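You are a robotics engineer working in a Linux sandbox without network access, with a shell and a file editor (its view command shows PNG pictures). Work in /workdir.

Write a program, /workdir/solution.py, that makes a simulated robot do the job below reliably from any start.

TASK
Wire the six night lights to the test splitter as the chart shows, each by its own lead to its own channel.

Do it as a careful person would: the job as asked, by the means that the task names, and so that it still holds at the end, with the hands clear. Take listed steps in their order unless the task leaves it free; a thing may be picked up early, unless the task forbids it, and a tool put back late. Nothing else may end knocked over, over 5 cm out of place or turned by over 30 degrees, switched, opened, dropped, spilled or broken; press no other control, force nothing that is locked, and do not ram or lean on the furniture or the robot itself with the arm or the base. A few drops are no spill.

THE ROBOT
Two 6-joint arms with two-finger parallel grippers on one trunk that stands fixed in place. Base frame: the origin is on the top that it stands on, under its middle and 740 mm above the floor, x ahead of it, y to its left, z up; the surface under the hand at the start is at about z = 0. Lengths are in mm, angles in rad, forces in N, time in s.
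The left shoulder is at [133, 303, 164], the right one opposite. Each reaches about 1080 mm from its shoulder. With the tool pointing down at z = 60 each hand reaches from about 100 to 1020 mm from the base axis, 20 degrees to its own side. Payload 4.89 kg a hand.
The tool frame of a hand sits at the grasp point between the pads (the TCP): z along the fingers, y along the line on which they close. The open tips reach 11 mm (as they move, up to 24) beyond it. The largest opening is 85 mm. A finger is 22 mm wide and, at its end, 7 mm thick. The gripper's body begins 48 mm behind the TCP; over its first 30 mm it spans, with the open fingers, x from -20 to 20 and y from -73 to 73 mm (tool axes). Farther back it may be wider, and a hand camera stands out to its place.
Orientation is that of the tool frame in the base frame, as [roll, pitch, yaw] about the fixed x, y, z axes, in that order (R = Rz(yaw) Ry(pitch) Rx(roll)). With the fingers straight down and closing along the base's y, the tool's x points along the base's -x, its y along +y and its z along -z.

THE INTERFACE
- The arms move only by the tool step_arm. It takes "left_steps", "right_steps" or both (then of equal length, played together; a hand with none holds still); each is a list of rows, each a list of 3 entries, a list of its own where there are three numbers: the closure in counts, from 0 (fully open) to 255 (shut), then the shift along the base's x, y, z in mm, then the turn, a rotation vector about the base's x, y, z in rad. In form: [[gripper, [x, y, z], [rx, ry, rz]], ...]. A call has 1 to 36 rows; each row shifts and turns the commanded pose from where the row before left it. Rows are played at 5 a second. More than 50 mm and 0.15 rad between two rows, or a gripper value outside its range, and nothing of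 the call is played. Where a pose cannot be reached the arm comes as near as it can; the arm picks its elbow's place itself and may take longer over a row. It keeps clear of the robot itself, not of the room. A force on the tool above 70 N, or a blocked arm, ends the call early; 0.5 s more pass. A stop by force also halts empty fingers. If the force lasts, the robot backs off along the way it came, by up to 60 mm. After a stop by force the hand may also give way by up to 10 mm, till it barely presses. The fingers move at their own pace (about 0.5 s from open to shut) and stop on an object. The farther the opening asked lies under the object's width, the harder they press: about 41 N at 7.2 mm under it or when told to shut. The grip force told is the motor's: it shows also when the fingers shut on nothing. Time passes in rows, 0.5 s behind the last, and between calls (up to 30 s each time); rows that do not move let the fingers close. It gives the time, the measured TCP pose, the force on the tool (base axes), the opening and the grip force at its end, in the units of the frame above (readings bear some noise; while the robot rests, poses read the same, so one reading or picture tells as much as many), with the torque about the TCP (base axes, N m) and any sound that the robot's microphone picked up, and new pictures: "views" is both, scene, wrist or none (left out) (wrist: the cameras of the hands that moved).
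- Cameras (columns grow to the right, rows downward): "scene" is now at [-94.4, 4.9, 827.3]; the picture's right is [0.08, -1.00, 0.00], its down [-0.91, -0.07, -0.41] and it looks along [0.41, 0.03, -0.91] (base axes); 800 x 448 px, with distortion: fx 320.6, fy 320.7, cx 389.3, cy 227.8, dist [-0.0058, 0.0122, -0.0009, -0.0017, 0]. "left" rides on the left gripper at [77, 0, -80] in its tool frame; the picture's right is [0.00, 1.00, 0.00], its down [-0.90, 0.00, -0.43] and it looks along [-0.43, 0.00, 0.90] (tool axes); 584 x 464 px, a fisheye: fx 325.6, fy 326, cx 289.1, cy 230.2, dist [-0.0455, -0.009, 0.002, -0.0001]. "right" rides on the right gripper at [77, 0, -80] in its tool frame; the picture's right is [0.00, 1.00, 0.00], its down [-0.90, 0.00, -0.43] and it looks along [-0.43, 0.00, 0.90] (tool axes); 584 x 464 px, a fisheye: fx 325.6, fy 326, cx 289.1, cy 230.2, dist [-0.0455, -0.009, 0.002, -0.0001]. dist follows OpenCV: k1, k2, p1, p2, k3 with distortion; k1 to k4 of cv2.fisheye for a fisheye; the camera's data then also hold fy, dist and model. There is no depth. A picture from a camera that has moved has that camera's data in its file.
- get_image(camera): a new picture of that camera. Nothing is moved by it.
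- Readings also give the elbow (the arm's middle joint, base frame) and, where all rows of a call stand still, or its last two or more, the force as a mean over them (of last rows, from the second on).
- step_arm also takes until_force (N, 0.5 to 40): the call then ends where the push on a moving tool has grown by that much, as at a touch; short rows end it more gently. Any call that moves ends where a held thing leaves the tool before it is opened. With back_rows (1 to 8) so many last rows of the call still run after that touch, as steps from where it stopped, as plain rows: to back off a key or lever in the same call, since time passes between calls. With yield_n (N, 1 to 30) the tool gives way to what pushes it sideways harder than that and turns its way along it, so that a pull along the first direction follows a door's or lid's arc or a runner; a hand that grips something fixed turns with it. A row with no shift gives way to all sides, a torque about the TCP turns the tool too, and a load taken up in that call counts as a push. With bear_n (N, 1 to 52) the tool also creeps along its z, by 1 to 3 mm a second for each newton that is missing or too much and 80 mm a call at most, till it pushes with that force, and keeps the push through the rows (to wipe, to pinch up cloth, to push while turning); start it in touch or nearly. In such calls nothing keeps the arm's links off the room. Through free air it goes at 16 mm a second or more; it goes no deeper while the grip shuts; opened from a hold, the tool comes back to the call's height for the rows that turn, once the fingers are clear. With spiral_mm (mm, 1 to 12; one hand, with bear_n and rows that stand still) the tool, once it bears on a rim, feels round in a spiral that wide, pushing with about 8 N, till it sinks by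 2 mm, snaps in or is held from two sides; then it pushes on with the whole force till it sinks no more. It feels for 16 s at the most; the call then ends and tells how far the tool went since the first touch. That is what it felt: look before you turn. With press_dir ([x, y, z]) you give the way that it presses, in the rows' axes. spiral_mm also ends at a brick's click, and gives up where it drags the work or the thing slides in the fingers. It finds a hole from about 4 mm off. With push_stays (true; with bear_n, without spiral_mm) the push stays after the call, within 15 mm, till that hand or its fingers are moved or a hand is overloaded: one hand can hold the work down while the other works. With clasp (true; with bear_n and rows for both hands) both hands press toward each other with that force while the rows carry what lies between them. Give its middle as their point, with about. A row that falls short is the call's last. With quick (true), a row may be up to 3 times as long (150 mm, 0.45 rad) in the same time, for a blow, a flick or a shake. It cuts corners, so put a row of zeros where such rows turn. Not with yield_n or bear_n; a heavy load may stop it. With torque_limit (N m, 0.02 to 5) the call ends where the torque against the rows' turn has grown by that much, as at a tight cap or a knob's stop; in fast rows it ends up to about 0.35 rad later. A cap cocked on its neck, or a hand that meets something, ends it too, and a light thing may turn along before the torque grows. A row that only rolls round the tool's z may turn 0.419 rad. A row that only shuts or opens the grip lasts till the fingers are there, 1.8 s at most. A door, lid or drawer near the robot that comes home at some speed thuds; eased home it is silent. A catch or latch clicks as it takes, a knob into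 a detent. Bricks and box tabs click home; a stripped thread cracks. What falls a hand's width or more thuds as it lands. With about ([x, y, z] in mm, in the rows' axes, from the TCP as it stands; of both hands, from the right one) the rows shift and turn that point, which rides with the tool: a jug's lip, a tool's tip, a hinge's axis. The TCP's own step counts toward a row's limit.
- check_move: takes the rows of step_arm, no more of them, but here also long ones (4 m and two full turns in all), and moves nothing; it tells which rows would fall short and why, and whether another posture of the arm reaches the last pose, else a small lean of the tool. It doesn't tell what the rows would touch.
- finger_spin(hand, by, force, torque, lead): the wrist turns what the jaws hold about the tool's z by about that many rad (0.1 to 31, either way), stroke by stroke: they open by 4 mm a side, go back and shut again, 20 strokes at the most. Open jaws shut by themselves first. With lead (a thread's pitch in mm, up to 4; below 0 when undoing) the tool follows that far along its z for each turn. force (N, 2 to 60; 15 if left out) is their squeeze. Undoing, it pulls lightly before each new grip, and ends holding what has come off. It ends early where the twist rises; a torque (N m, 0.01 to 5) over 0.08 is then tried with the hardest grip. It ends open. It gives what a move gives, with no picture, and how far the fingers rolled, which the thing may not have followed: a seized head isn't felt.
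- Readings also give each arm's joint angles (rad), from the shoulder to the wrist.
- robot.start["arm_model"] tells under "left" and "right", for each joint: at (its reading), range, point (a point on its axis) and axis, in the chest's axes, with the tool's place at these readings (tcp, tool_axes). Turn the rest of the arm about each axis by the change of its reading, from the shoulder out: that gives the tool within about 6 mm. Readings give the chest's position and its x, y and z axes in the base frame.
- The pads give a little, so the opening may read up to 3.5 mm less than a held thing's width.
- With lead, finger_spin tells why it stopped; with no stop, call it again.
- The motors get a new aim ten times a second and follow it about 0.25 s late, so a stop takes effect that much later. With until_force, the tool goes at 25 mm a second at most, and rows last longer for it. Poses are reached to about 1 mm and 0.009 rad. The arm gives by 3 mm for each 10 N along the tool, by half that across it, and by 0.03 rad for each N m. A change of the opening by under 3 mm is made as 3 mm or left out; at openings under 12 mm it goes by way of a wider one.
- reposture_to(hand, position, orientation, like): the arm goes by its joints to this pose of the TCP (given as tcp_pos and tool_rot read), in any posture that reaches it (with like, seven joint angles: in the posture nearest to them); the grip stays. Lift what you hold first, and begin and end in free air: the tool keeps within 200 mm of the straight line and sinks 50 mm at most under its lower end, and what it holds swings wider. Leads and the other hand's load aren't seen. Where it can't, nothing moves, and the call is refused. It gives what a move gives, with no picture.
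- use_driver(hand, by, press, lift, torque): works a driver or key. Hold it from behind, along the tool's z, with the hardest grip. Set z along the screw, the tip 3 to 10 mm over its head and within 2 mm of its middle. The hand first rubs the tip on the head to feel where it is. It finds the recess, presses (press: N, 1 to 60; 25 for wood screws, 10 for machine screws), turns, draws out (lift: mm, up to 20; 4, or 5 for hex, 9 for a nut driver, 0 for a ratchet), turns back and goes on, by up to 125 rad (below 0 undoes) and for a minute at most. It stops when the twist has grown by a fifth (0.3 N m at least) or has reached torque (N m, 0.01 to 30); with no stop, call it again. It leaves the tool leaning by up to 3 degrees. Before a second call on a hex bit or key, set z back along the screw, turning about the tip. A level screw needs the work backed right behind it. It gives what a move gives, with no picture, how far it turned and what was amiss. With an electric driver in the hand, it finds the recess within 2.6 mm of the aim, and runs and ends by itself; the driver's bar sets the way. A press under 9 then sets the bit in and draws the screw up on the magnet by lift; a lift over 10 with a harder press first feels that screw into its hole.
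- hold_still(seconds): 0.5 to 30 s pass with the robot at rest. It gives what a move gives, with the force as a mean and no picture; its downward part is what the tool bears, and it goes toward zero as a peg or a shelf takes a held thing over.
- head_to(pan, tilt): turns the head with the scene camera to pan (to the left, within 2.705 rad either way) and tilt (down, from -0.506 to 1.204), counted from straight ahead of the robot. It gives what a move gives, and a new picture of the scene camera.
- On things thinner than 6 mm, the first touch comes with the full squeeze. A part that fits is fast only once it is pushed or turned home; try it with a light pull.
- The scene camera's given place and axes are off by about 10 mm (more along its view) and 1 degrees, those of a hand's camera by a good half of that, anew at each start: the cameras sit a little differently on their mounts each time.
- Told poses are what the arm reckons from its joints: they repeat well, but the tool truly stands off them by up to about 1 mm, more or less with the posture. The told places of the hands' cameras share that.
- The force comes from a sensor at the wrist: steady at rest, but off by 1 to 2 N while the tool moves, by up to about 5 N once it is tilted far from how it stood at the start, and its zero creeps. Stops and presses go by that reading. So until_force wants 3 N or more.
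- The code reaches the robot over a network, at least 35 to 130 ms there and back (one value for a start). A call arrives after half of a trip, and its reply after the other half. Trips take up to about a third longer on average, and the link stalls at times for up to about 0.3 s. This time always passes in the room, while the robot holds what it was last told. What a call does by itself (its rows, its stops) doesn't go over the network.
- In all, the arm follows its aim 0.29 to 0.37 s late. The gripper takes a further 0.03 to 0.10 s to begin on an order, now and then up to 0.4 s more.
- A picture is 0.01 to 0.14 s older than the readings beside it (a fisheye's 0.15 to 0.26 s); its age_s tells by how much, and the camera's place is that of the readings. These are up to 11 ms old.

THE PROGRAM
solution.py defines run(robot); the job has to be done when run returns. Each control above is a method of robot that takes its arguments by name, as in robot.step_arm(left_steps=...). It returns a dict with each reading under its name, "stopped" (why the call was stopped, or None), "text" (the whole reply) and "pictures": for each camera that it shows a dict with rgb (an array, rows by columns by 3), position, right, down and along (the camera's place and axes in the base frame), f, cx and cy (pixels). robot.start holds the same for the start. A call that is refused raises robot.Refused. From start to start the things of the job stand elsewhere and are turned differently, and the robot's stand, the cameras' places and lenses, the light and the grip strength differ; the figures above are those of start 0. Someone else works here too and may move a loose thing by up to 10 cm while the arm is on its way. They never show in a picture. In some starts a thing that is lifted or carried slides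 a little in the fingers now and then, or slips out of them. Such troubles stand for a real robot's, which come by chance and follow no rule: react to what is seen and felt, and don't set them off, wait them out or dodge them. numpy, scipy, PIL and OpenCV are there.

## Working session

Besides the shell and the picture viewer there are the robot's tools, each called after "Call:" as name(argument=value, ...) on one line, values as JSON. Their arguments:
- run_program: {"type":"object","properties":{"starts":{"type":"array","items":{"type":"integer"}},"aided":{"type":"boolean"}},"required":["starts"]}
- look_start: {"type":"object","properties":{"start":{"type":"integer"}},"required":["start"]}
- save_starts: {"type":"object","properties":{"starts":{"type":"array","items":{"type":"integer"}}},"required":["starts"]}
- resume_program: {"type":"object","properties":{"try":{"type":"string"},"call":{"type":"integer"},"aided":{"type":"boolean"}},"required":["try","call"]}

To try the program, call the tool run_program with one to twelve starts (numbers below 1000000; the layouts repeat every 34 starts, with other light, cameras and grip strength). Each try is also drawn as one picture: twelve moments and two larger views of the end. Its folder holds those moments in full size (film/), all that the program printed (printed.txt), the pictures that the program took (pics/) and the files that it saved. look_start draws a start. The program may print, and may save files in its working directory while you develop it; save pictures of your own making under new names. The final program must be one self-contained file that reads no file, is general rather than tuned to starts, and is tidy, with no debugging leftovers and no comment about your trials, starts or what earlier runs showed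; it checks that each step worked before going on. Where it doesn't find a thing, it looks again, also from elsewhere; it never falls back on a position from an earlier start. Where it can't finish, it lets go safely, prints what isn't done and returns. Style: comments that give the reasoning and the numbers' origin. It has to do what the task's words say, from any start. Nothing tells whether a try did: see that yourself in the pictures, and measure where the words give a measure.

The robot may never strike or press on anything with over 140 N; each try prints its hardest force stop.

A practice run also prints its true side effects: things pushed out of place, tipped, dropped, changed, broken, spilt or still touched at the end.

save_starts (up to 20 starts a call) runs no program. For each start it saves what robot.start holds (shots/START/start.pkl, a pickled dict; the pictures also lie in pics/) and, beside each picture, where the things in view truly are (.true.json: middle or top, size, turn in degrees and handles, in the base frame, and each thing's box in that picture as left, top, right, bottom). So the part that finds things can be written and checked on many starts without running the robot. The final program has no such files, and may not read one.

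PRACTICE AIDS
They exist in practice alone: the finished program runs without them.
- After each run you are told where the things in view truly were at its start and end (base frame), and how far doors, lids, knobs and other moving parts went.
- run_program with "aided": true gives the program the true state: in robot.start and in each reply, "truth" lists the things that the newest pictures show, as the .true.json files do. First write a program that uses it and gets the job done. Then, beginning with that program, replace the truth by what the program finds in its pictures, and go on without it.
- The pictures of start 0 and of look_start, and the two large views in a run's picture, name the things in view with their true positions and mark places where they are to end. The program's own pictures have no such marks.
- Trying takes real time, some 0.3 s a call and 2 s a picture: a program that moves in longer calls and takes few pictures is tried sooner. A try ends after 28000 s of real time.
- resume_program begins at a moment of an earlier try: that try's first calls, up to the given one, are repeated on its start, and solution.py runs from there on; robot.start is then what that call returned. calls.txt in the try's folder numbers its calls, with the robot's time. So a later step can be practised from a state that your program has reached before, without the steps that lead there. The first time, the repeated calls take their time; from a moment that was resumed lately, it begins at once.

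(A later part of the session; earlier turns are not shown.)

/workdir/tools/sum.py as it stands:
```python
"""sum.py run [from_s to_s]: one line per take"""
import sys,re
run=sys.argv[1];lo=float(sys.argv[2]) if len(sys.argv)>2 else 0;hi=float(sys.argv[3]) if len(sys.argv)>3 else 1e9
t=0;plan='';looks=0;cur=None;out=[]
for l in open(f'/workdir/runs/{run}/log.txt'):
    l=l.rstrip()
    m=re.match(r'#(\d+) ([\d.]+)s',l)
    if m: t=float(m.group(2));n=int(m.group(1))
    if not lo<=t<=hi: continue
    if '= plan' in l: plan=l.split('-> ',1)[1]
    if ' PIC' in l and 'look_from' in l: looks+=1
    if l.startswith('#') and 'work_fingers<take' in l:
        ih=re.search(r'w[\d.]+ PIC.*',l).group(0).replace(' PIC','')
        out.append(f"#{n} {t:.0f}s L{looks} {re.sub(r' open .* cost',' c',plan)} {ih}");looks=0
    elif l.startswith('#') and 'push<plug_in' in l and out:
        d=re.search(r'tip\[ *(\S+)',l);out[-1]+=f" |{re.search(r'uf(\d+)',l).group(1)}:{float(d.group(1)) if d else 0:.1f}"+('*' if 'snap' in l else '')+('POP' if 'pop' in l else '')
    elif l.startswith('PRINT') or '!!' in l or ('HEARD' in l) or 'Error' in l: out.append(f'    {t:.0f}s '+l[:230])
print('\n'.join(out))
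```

```bash
cd /workdir; for s in 13 1 17; do echo; echo == $s; python3 tools/sum.py 014_start$s | sed 's/inhand\[[^]]*\] //; s/ tilt90//; s/; the commanded.*//; s/ *[0-9.]*\] yaw/] yaw/' | cut -c1-175; done
```

```text
== 13
#20 46s L5 <right black round ->None at [346.3 439.9] yaw 83 tilt 12 c 17.0 land [ 27. 239.] tc9.6> w11.9
#48 104s L5 <left blue flat ->0 at [333.2 241.2] yaw 95 tilt 0 c 0.0 land [242. 690.] tc3.0> w16.9 |12:2.2 |19:3.7 |27:7.8*
#69 143s L2 <left blue round ->8 at [204.5 695.9] yaw 80 tilt 0 c 0.0> w11.5 |12:4.3 |19:5.4 |27:9.5*
#124 216s L4 <right black flat ->None at [ 25.6 259.7] yaw 104 tilt 0 c 10.0 land [ 31. 239.] tc18.4> w17.3
#144 259s L2 <left black flat ->1 at [253.7  67.] yaw 35 tilt 0 c 0.0 land [247. 735.] tc2.0> w17.3 tilt84 |12:1.5 |19:6.0 |27:9.9*
#165 298s L2 <left green flat ->3 at [278.5 624.1] yaw 84 tilt 0 c 0.0 land [103.  76.] tc6.1> w16.9 |12:2.4 |19:3.9 |27:7.9*
#184 337s L2 <left black flat ->1 at [376.4 426.9] yaw -0 tilt 0 c 9.0 land [241. 699.] tc6.9> w17.3 tilt87
    339s #185 338.6s move<pull_out l [357.  426.6  55.2] F[0.  0.2 0. ] w17.3 HEARD pop |12:1.4 |19:4.7 |27:7.1*
#207 376s L2 <left black round ->6 at [236.9 639.8] yaw 67 tilt 0 c 0.0> w11.5 tilt100 |12:1.3 |19:1.3 |12:1.2 |19:1.2 |12:1.1 |19:1.1 |12:1.4 |19:1.4 |12:1.4 |19:1.4 |12:1.4 
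    453s PRINT Trying again: the black round plug didn't go in.
#268 467s L2 <left black round ->6 at [237.4 639.2] yaw 66 tilt 0 c 2.5> w11.5 tilt91 |12:4.6 |19:7.6 |27:8.8*
#288 496s L2 <left red flat ->2 at [ 95.5 704.3] yaw 57 tilt 0 c 0.0 land [247. 704.] tc2.1> w17.3 |12:-0.3 |19:3.9 |27:8.6*
#310 534s L2 <left red round ->7 at [231.9 662.8] yaw 74 tilt 0 c 0.0> w11.9 |12:4.8 |19:6.0 |27:10.1*
#330 565s L2 <left green round ->11 at [ 85.5 161.] yaw -122 tilt 0 c 1.2> w11.5 |12:5.4 |19:10.0*
#349 595s L2 <left yellow flat ->4 at [223.3 221.7] yaw 59 tilt 12 c 1.0 land [245.  26.] tc2.8> w16.9 |12:5.3 |19:9.2*
#369 629s L2 <left yellow round ->9 at [249.1  36.2] yaw -81 tilt 0 c 0.0> w11.9 |12:5.8 |19:10.1*
#404 674s L3 <right white round ->10 at [215.4 339.9] yaw 72 tilt 0 c 6.0 land [ 35. 150.] tc4.3> w11.9 |12:6.1 |19:7.2 |27:8.4 |40:9.9
    712s #423 711.7s feel<press_home<_devstep r [356.1 135.   52. ] F[-20.3  -1.3   3.4] w7.9 uf27 HEARD snap
#441 734s L4 <right white flat ->5 at [ 21.2 161.5] yaw -169 tilt 12 c 1.0 land [240.  32.] tc2.2> w16.9 tilt79
    736s #442 736.5s move r [ 21.4 161.4 414.9] F[-0.7 -0.4 -0.2] w0.0 STOP !!stopped in row 13 (right hand): the held thing left the tool
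    736s PRINT Trying again: the right arm was stopped: stopped in row 13 (right hand): the held thing left the tool
#458 765s L3 <right white cord ->None at [352.1 135.4] yaw 355 tilt 0 c 34.3> w6.1
    765s PRINT Trying again: the fingers are 6.1 mm apart, not on the white lead.
#475 782s L3 <right white cord ->None at [273.4 116.3] yaw 4 tilt 0 c 30.2> w2.2
#491 801s L2 <right white flat ->5 at [237.4 161.] yaw -21 tilt 0 c 0.0 land [240.  32.] tc2.2> w16.9
    804s #492 804.1s move r [242.3 159.1 411.7] F[-0.7 -0.6  0.7] w0.0 STOP !!stopped in row 15 (right hand): the force on the tool passed its limit at 77 N (the readings are 
    804s PRINT Trying again: the right arm was stopped: stopped in row 15 (right hand): the force on the tool passed its limit at 77 N (the readings are from after the stop)
    833s PRINT Trying again: no hold on the white lead is in reach.
#531 867s L8 <right white cord ->None at [357.5 137.6] yaw 342 tilt 0 c 40.4> w10.8
    867s PRINT Trying again: the fingers are 10.8 mm apart, not on the white lead.
    901s PRINT CAP

== 1
#17 44s L3 <left black flat ->1 at [316.  523.4] yaw 78 tilt 0 c 0.0 land [236. 679.] tc6.8> w17.2 |12:3.7 |19:7.9*
#37 81s L2 <left green flat ->3 at [324.2 716.6] yaw 97 tilt 0 c 0.0 land [309.  76.] tc5.0> w17.2 |12:2.6 |19:8.6*
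#57 119s L2 <left black round ->6 at [282.4 667.7] yaw 77 tilt 0 c 0.0> w11.6 |12:6.6 |19:10.3*
#76 149s L2 <left blue flat ->0 at [369.4 246.8] yaw 103 tilt 0 c 0.0 land [293. 739.] tc2.4> w16.8 |12:2.1 |19:5.8 |27:7.3*
#97 186s L2 <left green round ->11 at [301.6 140.2] yaw -83 tilt 0 c 0.0> w12.0 |12:9.7*
#117 217s L3 <left blue flat ->0 at [427.9 508.1] yaw 0 tilt 0 c 9.0 land [ 89. 731.] tc5.3> w16.8 tilt91
    219s #118 219.1s move<pull_out l [408.3 508.7  51.9] F[ 0.5  0.1 -0.2] w16.8 HEARD pop |12:4.2 |19:9.2*
#138 255s L2 <left blue round ->8 at [131.1 685.6] yaw 111 tilt 0 c 0.0> w11.6 |12:9.9*
#157 293s L2 <right yellow flat ->4 at [201.8 287.9] yaw 65 tilt 0 c 0.0 land [292. 113.] tc2.5> w17.2 |12:2.6 |19:7.7*
#178 329s L2 <right yellow round ->9 at [286.9  92.7] yaw -84 tilt 0 c 0.0> w12.0 |12:8.6*
#208 357s L2 <right white cord ->None at [241.3 426.] yaw 111 tilt 0 c 30.1> w2.4
#230 378s L2 <right white round ->10 at [277.5 203.9] yaw -36 tilt 0 c 6.0 land [ 88. 171.] tc5.0> w12.0 |12:10.1*
#249 410s L2 <right white flat ->5 at [357.3  92.3] yaw -30 tilt 0 c 0.0> w16.8 |12:3.5 |19:4.9 |27:4.9 |40:5.0
    441s #268 440.8s feel<press_home<_devstep r [403.5 353.5  51.8] F[ 1.8 -1.6 -0.3] w7.2 uf27 STOP HEARD snap
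#287 466s L4 <left red flat ->2 at [172.2 732.6] yaw 74 tilt 0 c 0.0 land [292. 718.] tc2.0> w16.8 |12:4.8 |19:9.2*
#309 503s L2 <left red round ->7 at [307.7 708.7] yaw 70 tilt 0 c 0.0> w11.6 |12:4.9 |19:6.4 |27:9.9*
#354 570s L12 <left black round ->6 at [427.9 768.6] yaw 0 tilt 0 c 9.0 land [151. 665.] tc13.6> w11.6
    572s #355 571.9s move<pull_out l [408.6 768.1  52.1] F[ 0.8  0.1 -0.1] w11.6 HEARD pop
    575s #356 575.1s move l [427.2 767.6 447.1] F[ 0.2  0.  -0.4] w0.0 STOP !!stopped in row 14 (left hand): the held thing left the tool
    575s PRINT Trying again: the left arm was stopped: stopped in row 14 (left hand): the held thing left the tool
    586s PRINT Trying again: no hold on the black lead is in reach.
#380 607s L6 <left black cord ->None at [354.9 504.6] yaw 148 tilt 12 c 37.2> w0.8
    607s PRINT Trying again: the fingers are 0.8 mm apart, not on the black lead.
    620s PRINT Trying again: no hold on the black lead is in reach.
    651s PRINT Trying again: a finger came down on something.
#426 672s L11 <left black cord ->None at [387.3 540.8] yaw 73 tilt 0 c 41.8> w7.2
    672s PRINT Trying again: the fingers are 7.2 mm apart, not on the black lead.
#447 699s L4 <left black cord ->None at [336.4 606.4] yaw 156 tilt 0 c 40.0> w1.2
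    699s PRINT Trying again: the fingers are 1.2 mm apart, not on the black lead.
#470 735s L5 <left black round ->6 at [386.  533.6] yaw -113 tilt 12 c 17.9 land [151. 665.] tc13.6> w12.0
    738s #471 738.2s move l [375.7 539.5 479.9] F[1.1 0.1 0.4] w0.0 STOP !!stopped in row 15 (left hand): the held thing left the tool
    738s PRINT Trying again: the left arm was stopped: stopped in row 15 (left hand): the held thing left the tool
    903s PRINT CAP

== 17
#21 55s L5 <left black flat ->1 at [341.7 487.1] yaw 59 tilt 0 c 0.0 land [299. 785.] tc2.0> w16.8 |12:4.1 |19:8.1*
#41 94s L2 <left green flat ->3 at [363.8 753.9] yaw 114 tilt 0 c 0.0 land [291. 144.] tc12.0> w16.8 |12:1.9 |19:3.0 |27:3.5 |40:7.3*
#66 141s L2 <left black round ->6 at [280.6 775.4] yaw 84 tilt 0 c 0.0> w11.6 |12:5.1 |19:9.6*
#85 171s L2 <left blue flat ->0 at [329.  235.8] yaw 84 tilt 0 c 0.0 land [294. 739.] tc2.4> w16.8 |12:-0.6 |19:2.1 |27:3.2 |40:5.8
    213s #105 213.1s feel<press_home<_devstep l [406.3 507.7  52.8] F[-2.9  0.8  1.4] w8.0 uf27 STOP HEARD snap
#119 230s L3 <left green round ->11 at [270.3 138.8] yaw -76 tilt 0 c 0.0> w12.0 |12:5.3 |19:6.4 |27:9.9*
#139 262s L2 <left blue round ->8 at [150.  776.9] yaw 129 tilt 0 c 0.0> w12.0 |12:6.8 |19:9.1*
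#159 302s L2 <right yellow flat ->4 at [227.3 279.7] yaw 76 tilt 0 c 0.0 land [291. 113.] tc2.5> w16.8 |12:3.5 |19:4.4 |27:8.2*
#181 342s L2 <right yellow round ->9 at [307.  107.7] yaw -70 tilt 0 c 0.0> w12.0 |12:6.5 |19:9.1*
#218 378s L4 <right white round ->10 at [267.3 437.6] yaw 60 tilt 0 c 6.0 land [ 56. 190.] tc5.0> w12.0 |12:5.0 |19:5.7 |27:5.9 |40:9.0*
#245 425s L3 <right white flat ->5 at [ 62.8 203.5] yaw 157 tilt 0 c 0.0> w16.8 |12:6.5 |19:9.1 |27:10.9*
#267 465s L2 <left red flat ->2 at [138.4 705.] yaw 97 tilt 0 c 0.0 land [294. 677.] tc1.9> w16.8 |12:-0.5 |19:4.3 |27:8.3*
#288 502s L2 <left red round ->7 at [303.6 667.] yaw 69 tilt 0 c 0.0> w12.0 |12:4.7 |19:9.1*
#332 569s L12 <left black round ->6 at [428.8 768.2] yaw -0 tilt 0 c 9.0 land [188. 611.] tc13.3> w12.0
    571s #333 570.8s move<pull_out l [408.5 767.8  53. ] F[0.1 0.3 0.2] w11.6 HEARD pop
    574s #334 574.1s move l [429.1 768.  441.6] F[ 0.5  1.1 -0.1] w0.0 STOP !!stopped in row 13 (left hand): the held thing left the tool
    574s PRINT Trying again: the left arm was stopped: stopped in row 13 (left hand): the held thing left the tool
#362 615s L9 <left black cord ->None at [371.5 497.9] yaw 321 tilt 0 c 37.8> w1.5
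    617s #363 616.6s move l [371.  497.7  91.3] F[ 0.   0.2 -0.8] w1.3 HEARD pop
#476 796s L17 <left white flat ->5 at [427.6 352.7] yaw -0 tilt 0 c 9.0 land [292. 122.] tc2.0> w17.2
    798s #477 797.9s move<pull_out l [407.5 352.5  55.2] F[ 0.7  0.5 -0.3] w17.2 HEARD pop
    801s #478 801.4s move l [415.1 321.7 480.2] F[0.2 0.7 0.2] w0.0 STOP !!stopped in row 15 (left hand): the held thing left the tool
    801s PRINT Trying again: the left arm was stopped: stopped in row 15 (left hand): the held thing left the tool
#494 826s L4 <left green cord ->None at [363.1 335.] yaw 73 tilt 0 c 37.8 land [249. 449.] tc9.3> w1.3
    826s PRINT Trying again: the fingers are 1.3 mm apart, not on the green lead.
#511 854s L4 <left white cord ->None at [398.6 183.6] yaw 336 tilt 0 c 37.0 land [249. 387.] tc13.0> w1.5
    855s #512 854.9s move l [396.1 185.3  70.4] F[-0.4  1.  -0.9] w1.5 STOP !!stopped in row 4 (left hand): the force on the tool passed its limit at 87 N (the readings are fr
    862s PRINT Trying again: the left arm was stopped: stopped in row 4 (left hand): the force on the tool passed its limit at 87 N (the readings are from after the stop)
    900s PRINT CAP
```

```bash
cd /workdir && ls && ls src tools runs && wc -l src/* && cat src/a_head.py src/m_arm.py
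```

```text
old
pics
runs
shots
solution.py
src
start0
tools
v
runs:
003_start0
004_start0
005_start0
006_start0
007_start0
008_start13
008_start16
008_start2
008_start26
008_start5
008_start7
009_start0
010_start0
010_start13
010_start2
010_start26
010_start5
010_start7
011_start0
011_start13
011_start5
012_start13
013_start0
013_start11
013_start13
013_start16
013_start2
013_start25
013_start26
013_start30
013_start5
013_start7
014_start1
014_start12
014_start13
014_start14
014_start17
014_start23
014_start25
014_start3
014_start30
014_start32
014_start4
014_start9

src:
a_head.py
b_rail.py
c_mount.py
d_sockets.py
e_chart.py
f_mat.py
m_arm.py
n_holds.py
o_bench.py
p_job.py
z_dev.py

tools:
ba.py
build.sh
cam.py
head.py
last.py
lib.py
mont.py
ov.py
show.py
slip.py
sum.py
t_bench.py
tab.py
  123 src/a_head.py
   29 src/b_rail.py
   57 src/c_mount.py
   65 src/d_sockets.py
   44 src/e_chart.py
  176 src/f_mat.py
  182 src/m_arm.py
  106 src/n_holds.py
  175 src/o_bench.py
  358 src/p_job.py
   90 src/z_dev.py
 1405 total
"""Wire six night lights to the test splitter as the chart shows.

The head camera finds the rail with the splitter and reads the chart.  Then, over and over:
look at the leads, choose a plug, take it from above, carry it to its socket and push it in
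till it snaps.  A plug that can't be taken where it lies is first towed clear by its own cord.

Lengths are in mm, forces in N and angles in rad, in the base frame unless said otherwise.
The sizes of the rail, the plugs and the fingers were measured in hand-camera pictures.
"""
import collections
import functools
import itertools

import cv2
import numpy as np
from scipy import ndimage
from scipy.optimize import least_squares, linear_sum_assignment
from scipy.spatial.transform import Rotation

# The rail, in its own frame: u runs to the left from the splitter's middle and d from the
# sockets' common front face toward the robot.
PORT_U = 31.0 * (2.5 - np.arange(6))             # channels 1 to 6
LIGHT_U = np.array([338.0, 245.0, 152.0, -152.0, -245.0, -338.0])
SOCKET_U, SOCKET_Z = np.concatenate([PORT_U, LIGHT_U]), 33.0
RAIL_HALF, RAIL_TOP = 382.0, 57.0                # the splitter is the rail's highest block
FIGURE_D, FIGURE_TOP = -36.0, 130.0              # the lights' flat figures stand behind the face

# A plug, along its axis from the middle of its body.
BODY_HALF, TIP_END, SLEEVE_END = 13.5, 22.5, -23.5
PLUG_WIDTH = {"flat": 17.0, "round": 12.0}
PLUG_HEIGHT = {"flat": 11.0, "round": 12.0}
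CORD_RADIUS, CORD_LENGTH = 2.0, 385.0

# The fingers.  Nearly shut, their tips reach farthest beyond the TCP.
FINGER_HALF, FINGER_THICK, FINGER_REACH, FULL_OPENING = 11.0, 7.0, 23.7, 85.0
EMPTY = 1.3                                      # shut on nothing, they read under 1 mm

UP = np.array([0.0, 0.0, 1.0])


def heading(yaw):
    return np.array([np.cos(yaw), np.sin(yaw), 0.0])


def beside(yaw):
    return np.array([-np.sin(yaw), np.cos(yaw), 0.0])


def wrap(angle):
    return (angle + np.pi) % (2 * np.pi) - np.pi


def norm(vectors):
    return np.linalg.norm(vectors, axis=-1)


def sample(image, pixels):
    """Bilinear values of a float image at an array of (column, row) pairs."""
    pixels = np.asarray(pixels, np.float32)
    flat = pixels.reshape(-1, 2)
    grid = np.resize(flat, (len(flat) // 1024 + 1, 1024, 2))     # remap wants sides under 32767
    values = cv2.remap(image, grid[..., 0], grid[..., 1], cv2.INTER_LINEAR)
    return values.reshape(-1, *image.shape[2:])[:len(flat)].reshape(pixels.shape[:-1] + image.shape[2:])


class View:
    """A picture with its camera; mount is the correction (shift, turn) in the camera's axes."""

    def __init__(self, picture, mount=np.zeros(6)):
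        self.picture = picture
        self.rgb = np.asarray(picture["rgb"], np.float32)
        told = np.column_stack([picture[key] for key in ("right", "down", "along")])
        self.position = np.asarray(picture["position"], float) + told @ mount[:3]
        self.axes = told @ Rotation.from_rotvec(mount[3:]).as_matrix()
        self.focus = np.array([picture["f"], picture.get("fy", picture["f"])])
        self.centre = np.array([picture["cx"], picture["cy"]])
        self.dist = np.asarray(picture.get("dist", np.zeros(5)), float)
        self.fisheye = picture.get("model") == "fisheye"

    def project(self, points):
        x, y, z = np.moveaxis((np.asarray(points, float) - self.position) @ self.axes, -1, 0)
        k = self.dist
        if self.fisheye:
            radius = np.maximum(np.hypot(x, y), 1e-9)
            angle = np.minimum(np.arctan2(radius, z), 1.5)       # the lens formula folds back beyond
            square = angle * angle
            scale = angle * (1 + square * (k[0] + square * (k[1] + square * (k[2] + square * k[3])))) / radius
            x, y = x * scale, y * scale
        else:
            x, y = x / np.maximum(z, 1.0), y / np.maximum(z, 1.0)
            square = x * x + y * y
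            scale = 1 + square * (k[0] + square * (k[1] + square * k[4]))
            x, y = (x * scale + 2 * k[2] * x * y + k[3] * (square + 2 * x * x),
                    y * scale + 2 * k[3] * x * y + k[2] * (square + 2 * y * y))
        return np.stack([x, y], -1) * self.focus + self.centre

    def colours(self, points):
        return sample(self.rgb, self.project(points))

    def slide_to_height(self, points, z):
        """Where the lines of sight through these points reach the height z."""
        rays = np.asarray(points, float) - self.position
        return self.position + rays * ((z - self.position[2]) / rays[..., 2:])


class Rail:
    """The rail's place: the middle of the splitter's front foot, and the way into the sockets."""

    def __init__(self, x, y, yaw):
        self.origin, self.yaw = np.array([x, y, 0.0]), yaw

    def point(self, u, d, z):
        u, d, z = (np.asarray(value, float)[..., None] for value in (u, d, z))
        return self.origin + u * beside(self.yaw) - d * heading(self.yaw) + z * UP

    def local(self, points):
        offset = np.asarray(points, float) - self.origin
        return offset @ beside(self.yaw), -offset @ heading(self.yaw)

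    def moved(self, u, d, turn=0.0):
        return Rail(*self.point(u, d, 0)[:2], self.yaw + turn)


ROW_SHIFT, ROW_TURN, MAX_ROWS = 48.0, 0.14, 36   # just under what one call of step_arm takes
SETTLE_ROWS = 2           # a hand picture is 0.2 s old, and the arm 0.3 s late
# From the arm model: the wrist is 242 mm behind the TCP and runs 134 mm beside the plane of two
# links that reach 817 mm together, and 100 mm beyond their end.
WRIST_BACK, WRIST_OFFSET, LINKS, WRIST_BEYOND, SHOULDER_Z = 242.0, 134.0, 817.0, 100.0, 164.0
# From check_move: the least radius about its own base at which the wrist clears the shoulder, by
# the TCP's height, and the place of the trunk's post.
INNER_REACH = ((25, 100, 300, 400), (260, 215, 200, 150))
KEEP_OFF_BASE, TRUNK = 290.0, np.array([-90.0, 0.0, 0.0])
PARK_RADIUS, PARK_Z = 450.0, 380.0               # the fingers then pass over the 300 mm high charts
PARK_AZIMUTH = {"left": np.radians(140), "right": np.radians(-30)}   # on the right, a wall may be near


class Setback(Exception):
    """A step didn't go as planned."""


def tool_axes(yaw, tilt):
    """Fingers down and the camera behind a plug that points along yaw; tilt leans the hand back."""
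    return Rotation.from_euler("yz", [np.pi - tilt, yaw])


def pose(point, yaw, tilt=0.0):
    return np.array([*point, yaw, tilt])


def at_height(target, z):
    return pose([*target[:2], z], *target[3:])


class Arm:
    def __init__(self, robot, hand):
        self.robot, self.hand = robot, hand
        self.base = np.array([*robot.start["arm_model"][hand]["point"][0][:2], 0.0])
        self.grip, self.parked, self.heard = 0, False, collections.Counter()
        self.mount, self.mount_fit, self.finger_pictures = np.zeros(6), 0.0, [robot.start["pictures"][hand]]
        self.read(robot.start)

    def read(self, reply):
        self.reply = reply
        self.point = np.array(reply[self.hand + "_tcp_pos"], float)
        self.axes = Rotation.from_euler("xyz", reply[self.hand + "_tool_rot"])
        self.force = np.array(reply[self.hand + "_ft_force"], float)
        self.width = reply[self.hand + "_width"]
        self.heard.update({sound: str(reply.get("heard")).count(sound) for sound in ("snap", "pop")})

    def view(self):
        """The last picture.  Those with open fingers also serve to find the camera's seat."""
        picture = self.reply["pictures"][self.hand]
        if self.mount_fit < 0.85 and self.width > FULL_OPENING - 1:
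            self.finger_pictures.append(picture)
            self.mount, self.mount_fit = find_mount(self.finger_pictures, self.point, self.axes)
        return View(picture, self.mount)

    def finger_tips(self):
        return self.point + self.axes.apply([[FINGER_HALF, side * FULL_OPENING / 2, 11] for side in (1, -1)])

    def swing(self, point):
        """The azimuth of the arm's links when the tool is at this point."""
        x, y = point[:2] - self.base[:2]
        return np.arctan2(y, x) + np.sign(self.base[1]) * np.arcsin(min(WRIST_OFFSET / np.hypot(x, y), 1))

    def unwind(self, target):
        """The same pose, with the yaw that lies within the wrist's half turn either way."""
        swing = self.swing(target)
        return pose(target[:3], swing + wrap(target[3] - swing), target[4])

    def pose(self):
        ahead = self.axes.apply([-1, 0, 0])
        return self.unwind(pose(self.point, np.arctan2(ahead[1], ahead[0]), np.arcsin(ahead[2])))

    def shifted(self, shift):
        return self.pose() + [*shift, 0, 0]

    def may_reach(self, target, margin=0.0):
        """A quick guess from the arm's build, which also holds while it is parked."""
        wrist = target[:3] + WRIST_BACK * (np.cos(target[4]) * UP - np.sin(target[4]) * heading(target[3]))
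        radius = norm(wrist[:2] - self.base[:2])
        stretch = np.hypot(np.sqrt(max(radius ** 2 - WRIST_OFFSET ** 2, 0)) - WRIST_BEYOND, wrist[2] - SHOULDER_Z)
        other_base = min(norm(point[:2] - self.base[:2] * [1, -1]) for point in (wrist, target))
        return (radius > np.interp(target[2], *INNER_REACH) + margin and stretch < LINKS - 5 - margin
                and other_base > 120 + 2 * margin and norm(target[:2] - TRUNK[:2]) > 140 + margin)

    def within_reach(self, target):
        """The target, drawn toward the middle of the arm's range as far as is needed."""
        outward = (target[:3] - self.base) * [1, 1, 0]
        middle = pose(self.base + outward * PARK_RADIUS / norm(outward) + target[2] * UP, *target[3:])
        return next((step for step in np.linspace(target, middle, 40) if self.may_reach(step, 5)), middle)

    def can_reach(self, *targets):
        """Ask the robot, in rows as short as one call allows."""
        for stride in range(1, 9):
            poses = self.path(targets, stride * ROW_SHIFT, stride * ROW_TURN)
            if len(poses) <= MAX_ROWS:
                break
        try:
            return "fall short" not in self.robot.check_move(**{self.hand + "_steps": self.rows(poses)})["text"]
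        except self.robot.Refused:
            return False

    def path(self, targets, step, turn=ROW_TURN):
        """Poses a row apart, on straight lines that bend only to keep off the arm's own base."""
        poses = [self.pose()]
        for target in map(self.unwind, targets):
            line = np.linspace(poses[-1], target, 200)
            outward = line[:, :2] - self.base[:2]
            radius = norm(outward)
            least = np.minimum(KEEP_OFF_BASE, np.linspace(radius[0], radius[-1], 200))
            if norm(outward[-1] - outward[0]) > ROW_SHIFT:
                line[:, :2] = self.base[:2] + outward * np.maximum(least / radius, 1)[:, None]
            change = np.diff(line, axis=0)
            cost = np.maximum(norm(change[:, :3]) / step, norm(change[:, 3:]) / turn) + 1e-9
            cost = np.concatenate([[0], np.cumsum(cost)])
            marks = np.linspace(0, cost[-1], int(cost[-1]) + 2)[1:]
            poses.extend(np.column_stack([np.interp(marks, cost, column) for column in line.T]))
        return poses[1:]

    def rows(self, poses):
        """Rows from the measured pose.  Every move here ends unloaded, so that is the commanded one too."""
        points = np.array([self.point] + [target[:3] for target in poses])
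        axes = [self.axes] + [tool_axes(*target[3:]) for target in poses]
        return [[self.grip, shift.tolist(), (after * before.inv()).as_rotvec().tolist()]
                for shift, before, after in zip(np.diff(points, axis=0), axes, axes[1:])]

    def play(self, rows, look=False, **options):
        try:
            self.read(self.robot.step_arm(**{self.hand + "_steps": rows}, views="wrist" if look else "none", **options))
        except self.robot.Refused as refusal:
            raise Setback(f"a move was refused: {refusal}") from refusal

    def move(self, *targets, step=ROW_SHIFT, look=False):
        """Go through the targets in free air."""
        for way in (targets, targets[-1:]):       # an arm that has given way to a load lands off at first
            poses = self.path(way, step)
            rows = self.rows(poses + poses[-1:] * SETTLE_ROWS * look)
            for first in range(0, len(rows), MAX_ROWS):
                self.play(rows[first:first + MAX_ROWS], look and first + MAX_ROWS >= len(rows))
                if self.reply["stopped"]:
                    raise Setback(f"the {self.hand} arm was stopped: {self.reply['stopped']}")
            if norm(self.point - targets[-1][:3]) < 6:
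                return
        raise Setback(f"the {self.hand} arm fell short of its aim")

    def feel(self, target, force, step, look=False, **options):
        """Go toward the target till the push has grown by force; True if it has."""
        poses = self.path([target], step)
        self.play(self.rows(poses + poses[-1:] * SETTLE_ROWS * look)[:MAX_ROWS], look, until_force=force, **options)
        return bool(self.reply["stopped"])

    def rise(self, z):
        if self.point[2] < z - 5:
            self.move(self.within_reach(at_height(self.pose(), z)), step=30)

    def set_opening(self, opening):
        """The opening that the fingers take during the next move."""
        self.grip = int(round(255 * (1 - opening / FULL_OPENING)))

    def work_fingers(self, opening, look=False):
        self.set_opening(opening)
        self.play([[self.grip, [0, 0, 0], [0, 0, 0]]] * 2, look)

    def around(self, azimuth):
        """Poses at parking height on a circle about the arm's base, from here to that azimuth."""
        x, y = self.point[:2] - self.base[:2]
        start = np.arctan2(y, x)
        points = [self.base + PARK_RADIUS * heading(angle) + PARK_Z * UP
                  for angle in np.linspace(start, azimuth, int(abs(azimuth - start) / 0.6) + 2)[1:]]
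        return [pose(point, self.swing(point)) for point in points]

    def park(self):
        """Out of the other arm's way and the head's view."""
        if not self.parked:
            self.move(self.within_reach(pose([*self.point[:2], PARK_Z], self.pose()[3])),
                      *self.around(PARK_AZIMUTH[self.hand]))
            self.parked = True

    def way_to(self, target):
        """The poses that lead to a target over the table, also from parking."""
        x, y = target[:2] - self.base[:2]
        return (self.around(np.arctan2(y, x))[:-1] if self.parked else []) + [target]
```

```bash
cd /workdir && cat src/n_holds.py src/o_bench.py
```

```text
HOVER_Z, CARRY_Z = 110.0, 90.0                   # the hand's wide parts then clear the figures
SEATED_LENGTH = BODY_HALF - SLEEVE_END           # what stands out of a socket
# Pads 2.5 mm behind a plug's middle stay 5 mm off the face when it is home.  The other places,
# and the narrower gap, are for getting round a cord.
GRIP_SHIFTS, GRIP_GAPS = (-2.5, -6.0, -9.0, -0.5), (4.0, 2.5)
TILTS = np.radians([0, 12, 24, -12, -24])
# A lead that hangs from the hand: how high the TCP must be for the far plug to clear the table by
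# 50 mm, and how far behind the TCP the cord comes down.
HANG_Z, HANG_BACK = 480.0, 42.0


def hand_outline(opening):
    """Points on the underside of the fingers, their links, the gripper's body and the camera."""
    half, points = opening / 2, []
    reach = FINGER_REACH if opening < 40 else 11
    for x, y, z in ((11, half + 7, reach), (11, half + 13, reach - 14), (11, half + 18, reach - 37),
                    (19.5, half + 14, reach - 39), (13.5, half + 32, reach - 45), (20, 73, -48), (45, 45, -80)):
        points += [[across * x, side * y, z] for across in (-1, 0, 1) for side in (-1, -0.5, 0.5, 1)]
    return np.array(points + [[x, y, -62] for x in (55, 100) for y in (-25, 0, 25)])


def is_clear(rail, seated, target, opening):
    """Whether the hand in this pose keeps 3 mm off the rail and all that stands on and by it."""
    points = target[:3] + tool_axes(*target[3:]).apply(hand_outline(opening))
    u, d = rail.local(points)
    heights = [np.where(d < 5, 17, -9),                                        # the rail's board
               np.where(d < 3, np.where(np.abs(u) < 103, RAIL_TOP, 49), -9),   # splitter, lights' bases
               np.where((d < FIGURE_D + 10) & (np.abs(u) > 100), FIGURE_TOP, -9),
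               np.where(d < CHART_D + 10, 1.7 * (CHART_D + 20 - d), -9),
               np.where(u < -RAIL_HALF - 10, 70, -9)]                          # someone else's work
    heights += [np.where((np.abs(u - SOCKET_U[socket]) < 12) & (d < SEATED_LENGTH + 5), SOCKET_Z + 6, -9)
                for socket in seated]
    return bool(np.all(points[:, 2] > np.max(heights, axis=0) + 3))


def grip_pose(point, yaw, tilt):
    """The hand about a plug's axis or a cord's at this point.

    The pads' lowest corner is 4 mm under the axis: 2 mm over the table for a plug, on it for a cord.
    """
    rise = max(point[2] - 4.2, -1) - point[2] + FINGER_REACH * np.cos(tilt) + 9 * abs(np.sin(tilt))
    return pose(point + rise * (UP - np.tan(tilt) * heading(yaw)), yaw, tilt)


def socket_pose(rail, socket, tilt, gap=0.0):
    """The hand on a plug whose body is gap before the socket's face."""
    return grip_pose(rail.point(SOCKET_U[socket], gap + BODY_HALF - GRIP_SHIFTS[0], SOCKET_Z), rail.yaw, tilt)


def serves(arm, rail, socket, tilt=0.0):
    """Whether the arm can push a plug into this socket, let go and rise.  It can't lean over the rail."""
    return tilt >= 0 and arm.may_reach(at_height(socket_pose(rail, socket, tilt, -6), HOVER_Z))


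class Hold:
    """A way to take a lead at a point that lies along yaw: by a plug's body, or (plug None) by the cord.

    socket is where the plug can go without a change of grip, if anywhere.  The hand goes on by the
    poses of lift and then, if it lays the lead along a track, by those of the track, to end.
    """

    def __init__(self, arm, colour, plug, point, yaw, tilt, gap, cost):
        self.arm, self.colour, self.plug, self.point, self.socket = arm, colour, plug, point, None
        self.lift, self.track, self.end = [], None, None
        self.width = PLUG_WIDTH[plug.kind] if plug else 2 * CORD_RADIUS
        self.opening, self.cost = self.width + 2 * gap, cost + 5 * abs(tilt) + 2 * arm.parked
        self.pose = grip_pose(point, yaw, tilt)
        # A leaning hand looks from along its fingers, so that the plug stays in the picture's middle.
        self.hover = pose(self.pose[:3] + (HOVER_Z - self.pose[2]) * (UP - np.tan(tilt) * heading(yaw)), yaw, tilt)

    def is_like(self, other):
        return (self.arm is other.arm and self.pose[4] == other.pose[4] and norm(self.point - other.point) < 20
                and abs(wrap(self.pose[3] - other.pose[3])) < 0.6)

    def is_under_hand(self):
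        here = self.arm.pose()
        return norm(here[:3] - self.hover[:3]) < 25 and abs(wrap(here[3] - self.hover[3])) < 0.4

    def is_held(self):
        """The pads give by 0.5 mm on a plug, and by up to 2.5 mm on a cord."""
        return (self.width - 1.3 if self.plug else EMPTY) < self.arm.width < self.width + 1.3


class Track:
    """A curve on the table along which a hanging lead is laid, far plug first.

    From the held end it veers within 70 mm, and bends where the cord is bent from lying folded.
    end is the hand's last pose.
    """
    RUN = np.arange(10.0, CORD_LENGTH + 30, 10.0)

    def __init__(self, end, veer, bend):
        self.end, self.cost = end, 0.0
        self.yaws = end[3] + np.pi + veer * ramp(self.RUN, 0, 70) + bend * ramp(self.RUN, 120, 280)
        steps = np.column_stack([np.cos(self.yaws), np.sin(self.yaws), 0 * self.yaws])
        self.points = end[:3] * [1, 1, 0] - 21 * heading(end[3]) + 10 * np.cumsum(steps, axis=0)

    def poses(self, arm):
        """The hand sinks as fast as it goes on, so the cord hangs straight down onto the curve."""
        points = (self.points + HANG_BACK * heading(self.end[3]) + np.outer(self.RUN + self.end[2] - 22, UP))[:3:-4]
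        points = np.vstack([[*points[0, :2], HANG_Z], points])
        # Near its own base the hand leans away from it.
        leans = -0.35 * ramp(-norm(points[:, :2] - arm.base[:2]), -300, -240)
        return [pose(point, self.end[3], lean) for point, lean in zip(points, leans)]


KINDS = ("flat", "round")
PLUG_SCORE = 0.55          # plugs score 0.7 to 0.9, crossing cords up to 0.45
TAUT_SPAN = 250.0          # between sockets farther apart, a loop in the cord pulls it tight


class Bench:
    """What is known of the work, and the choices that follow from it.  All costs share one rough scale."""

    def __init__(self, arms, rail, chart):
        self.arms, self.rail, self.chart, self.mat = arms, rail, chart, None
        self.colours = {socket: colour for colour, sockets in chart.items() for socket in sockets}
        self.seated, self.fast = set(), set()             # sockets with a plug in, and with one known to be home
        self.plugs = {colour: [] for colour in chart}     # the loose ones
        self.misses = {colour: [] for colour in chart}    # where a hold came to nothing, or None
        self.landings = {colour: [] for colour in chart}  # where a far plug was meant to land

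    def socket(self, colour, kind):
        return self.chart[colour][KINDS.index(kind)]

    def loose(self, colour):
        return [kind for kind in KINDS if self.socket(colour, kind) not in self.seated]

    def unfinished(self):
        return [colour for colour in self.chart if self.loose(colour)]

    def begun(self):
        return [colour for colour in self.chart if len(self.loose(colour)) == 1]

    def find_plugs(self, colour):
        """The loose plugs of one lead that the mat shows, the flat one first."""
        found = {}
        for plug in self.mat.plugs(colour, self.seated.intersection(self.chart[colour])):
            if plug.score > PLUG_SCORE:
                found.setdefault(plug.kind, plug)
        return [found[kind] for kind in self.loose(colour) if kind in found]

    def forget(self, colour):
        self.plugs[colour] = []
        self.mat.shares[colour][:] = 0

    def loop(self, colour):
        """About where a lead lies once both ends are in: half an ellipse of the cord's length."""
        ends = SOCKET_U[list(self.chart[colour])]
        half = max(np.ptp(ends) / 2, 45)          # the stiff cord bends no tighter
        depth = np.sqrt(2 * (CORD_LENGTH / np.pi) ** 2 - half ** 2)
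        angles = np.linspace(0, np.pi, 40)
        return self.rail.point(ends.mean() + half * np.cos(angles), SEATED_LENGTH + depth * np.sin(angles), 0)

    def covers(self, line, colours, blur=55):
        """How far a cord along this line gets in the way of the plugs by which these leads are taken next."""
        return sum(np.exp(-(norm(line - plug.centre).min() / blur) ** 2)
                   for colour in colours for plug in self.plugs[colour][:1])

    def next_lead(self):
        """Finish a lead that has one end in, unless its loop would bury a plug: that one comes first.

        Two half-wired leads on one side of the splitter would get hooked into each other.
        """
        todo, begun = self.unfinished(), self.begun()
        sides = {colour: SOCKET_U[self.socket(colour, "round")] > 0 for colour in todo}

        def cost(colour):
            others = [other for other in todo if other != colour]
            stuck = 20 * (len(self.misses[colour]) // 3)
            if colour in begun:
                return stuck + 2 * self.covers(self.loop(colour), others)
            mates = [other for other in others if sides[other] == sides[colour]]
            outlet = self.rail.point(SOCKET_U[self.socket(colour, "flat")], np.arange(30, 120, 10), 0)
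            threat = sum((1 if other in begun else 0.2) * self.covers(self.loop(other), [colour]) for other in others)
            return (stuck + 1.5 - min(threat, 1.2) + 2 * self.covers(outlet, others)
                    + self.covers(self.loop(colour), mates) + 10 * len(set(mates) & set(begun)))

        return min(todo, key=cost)

    def holds(self, colour):
        """Every way to take this lead that has room for the hand.

        The flat plug goes first, as a round one may roll over without harm.  A lead with one end in
        is taken by its loose plug or, where that fails, pulled out and laid again.
        """
        begun = colour in self.begun()
        spots = [(plug, plug.centre + shift * heading(plug.yaw), plug.yaw, gap,
                  0.4 * rank + 0.3 * (4 - gap) + 6 * (plug.kind == "round" and not begun))
                 for plug in self.plugs[colour] for rank, shift in enumerate(GRIP_SHIFTS) for gap in GRIP_GAPS]
        for point, yaw in [] if begun else self.mat.strands(colour):
            # Best is the cord just behind a plug, with the hand facing that plug.
            onward = min((plug.centre - point for plug in self.plugs[colour]), key=norm, default=200 * UP)
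            spots += [(None, point, facing, 5.0, 20 + abs(norm(onward) - 45) / 20 + 4 * (onward @ heading(facing) < 0))
                      for facing in (yaw, yaw + np.pi)]
        holds = [self.seated_hold(arm, socket, tilt)
                 for socket, arm, tilt in itertools.product(self.seated & set(self.chart[colour]), self.arms, TILTS)
                 if serves(arm, self.rail, socket, tilt)]
        # A fingertip may graze a cord, and tread on one (90 square mm) only when much else has failed.
        allowed = 12 + 15 * len(self.misses[colour] + self.landings[colour][1:])
        for plug, point, yaw, gap, cost in spots:
            width = PLUG_WIDTH[plug.kind] if plug else 2 * CORD_RADIUS
            covered = self.mat.in_the_way(point, yaw, width, width + 2 * gap)
            for arm, tilt in itertools.product(self.arms, TILTS) if covered <= allowed else ():
                hold = Hold(arm, colour, plug, point, yaw, tilt, gap, cost + 0.1 * covered)
                if plug and serves(arm, self.rail, self.socket(colour, plug.kind), tilt):
                    hold.socket = self.socket(colour, plug.kind)
                if ((hold.socket is not None or not begun) and arm.may_reach(hold.pose) and arm.may_reach(hold.hover)
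                        and is_clear(self.rail, self.seated, hold.pose, hold.opening)
                        and is_clear(self.rail, self.seated, hold.hover, FULL_OPENING)):
                    hold.cost += 10 * (hold.socket is None)
                    holds.append(hold)
        for hold in holds:
            repeats = sum(miss is not None and norm(miss - hold.point) < 25 for miss in self.misses[colour])
            hold.cost += 2.5 * repeats ** 2
        return holds

    def seated_hold(self, arm, socket, tilt=0.0, out=0.0):
        """The hold on a plug that stands in its socket, with a gap that the next plug leaves room for."""
        centre, yaw = self.rail.point(SOCKET_U[socket], BODY_HALF + out, SOCKET_Z), self.rail.yaw
        plug = Plug(self.colours[socket], KINDS[socket >= len(PORT_U)], centre, yaw, 1.0)
        hold = Hold(arm, plug.colour, plug, centre + GRIP_SHIFTS[0] * heading(yaw), yaw, tilt, min(GRIP_GAPS), 9)
        hold.socket = socket
        return hold

    def place_cost(self, room, colour, points, yaw, socket):
        """How bad it is if a plug comes to lie at one of these points; also the arms that can then put it in."""
        u, d = self.rail.local(points)
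        takers = [arm for arm in self.arms if serves(arm, self.rail, socket)
                  and any(arm.may_reach(grip_pose(points.mean(0), yaw, tilt), 25) for tilt in TILTS[:3:2])]
        bases = min(norm(points - arm.base).min() for arm in self.arms)
        if not takers or np.abs(u).max() > RAIL_HALF - 15 or d.min() < 95 or d.max() > MAT_D[-1] - 30 or bases < 150:
            return np.inf, takers
        loops = sum(np.exp(-(norm(self.loop(other) - points.mean(0)).min() / 40) ** 2)
                    for other in self.unfinished() if other != colour)
        # Close to a base, whether a plug can be taken hangs on which way it happens to point.
        cramped = 1 - max(ramp(norm(points - arm.base).min(), 200, 290) for arm in takers) * ramp(bases, 120, 230)
        # The fingers need 25 mm about the plug's axis, and the landing is good to 12 mm sideways.
        crowded = 1 - ramp(sample(room, cells(self.rail, points)).min(), 10, 45)
        return 10 * crowded + 5 * cramped + 1.5 * loops, takers

    def tracks(self, arm, colour, end, socket):
        """The tracks by which this arm can come to its end pose, the best first; the far plug is for socket."""
        room, apart, tracks = self.mat.room(colour), self.mat.distance(set(self.begun()) - {colour}), []
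        others = [other for other in self.unfinished() if other != colour]
        across = SOCKET_U[socket] - self.rail.local(end[:3])[0]
        for veer, bend in itertools.product(np.radians(np.arange(-60, 61, 15)), np.radians(np.arange(-120, 121, 20))):
            track = Track(end, veer, bend)
            landing, yaw = track.points[-5::2], track.yaws[-1]    # it lands up to 40 mm short
            cost, takers = self.place_cost(room, colour, landing, yaw, socket)
            if (abs(veer + bend) > 2.4 or cost == np.inf or not all(map(arm.may_reach, track.poses(arm)))
                    or min(norm(track.points - other.base).min() for other in self.arms) < 115):
                continue
            # The wrist will turn the far plug to the rail one way or the other.  The wrong way round
            # for the side of its socket leaves a loop in the cord.
            looped = np.mean([(taker.unwind(pose(landing[1], yaw + error))[3] < yaw + error - np.pi) == (across > 0)
                              for taker in takers for error in (-0.5, 0.5)])
            places = cells(self.rail, track.points)
            track.cost = (cost + looped * (12 if abs(across) > TAUT_SPAN else 2)
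                          + 2 * np.mean(sample(room, places[-13:-5]) < 25)        # a kinked cord lands shorter still
                          + 8 * (1 - ramp(sample(apart, places[14:]).min(), 5, 40))   # half-wired leads mustn't cross
                          + sum(6 * np.exp(-(norm(landing[-1] - tried) / 80) ** 2) for tried in self.landings[colour])
                          + 1.5 * self.covers(track.points, others, 25) + 0.6 * abs(veer) + 0.2 * abs(bend)
                          + norm(landing[1] - self.rail.point(SOCKET_U[socket], 0, 0)) / 110)
            tracks.append(track)
        return sorted(tracks, key=lambda track: track.cost)

    def free_places(self, hold):
        """Poses in which the hand may set its end of the lead down, the best first."""
        room, ahead, places = self.mat.room(hold.colour), heading(self.rail.yaw), []
        socket = self.socket(hold.colour, hold.plug.kind if hold.plug else "flat")
        for u, d in itertools.product(range(-300, 301, 25), range(120, 260, 25)):
            point = self.rail.point(u, d, PLUG_Z if hold.plug else CORD_RADIUS)
            target = grip_pose(point, self.rail.yaw, hold.pose[4])
            points = point + np.outer([-10, 10] if hold.plug else [0, 25, 50], ahead)
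            cost = self.place_cost(room, hold.colour, points, self.rail.yaw, socket)[0] + d / 100
            if cost < np.inf and hold.arm.may_reach(target, 5) and hold.arm.may_reach(at_height(target, CARRY_Z), 5):
                places.append((cost + abs(u - SOCKET_U[socket]) / 300, target))
        return [target for _, target in sorted(places, key=lambda place: place[0])]
```

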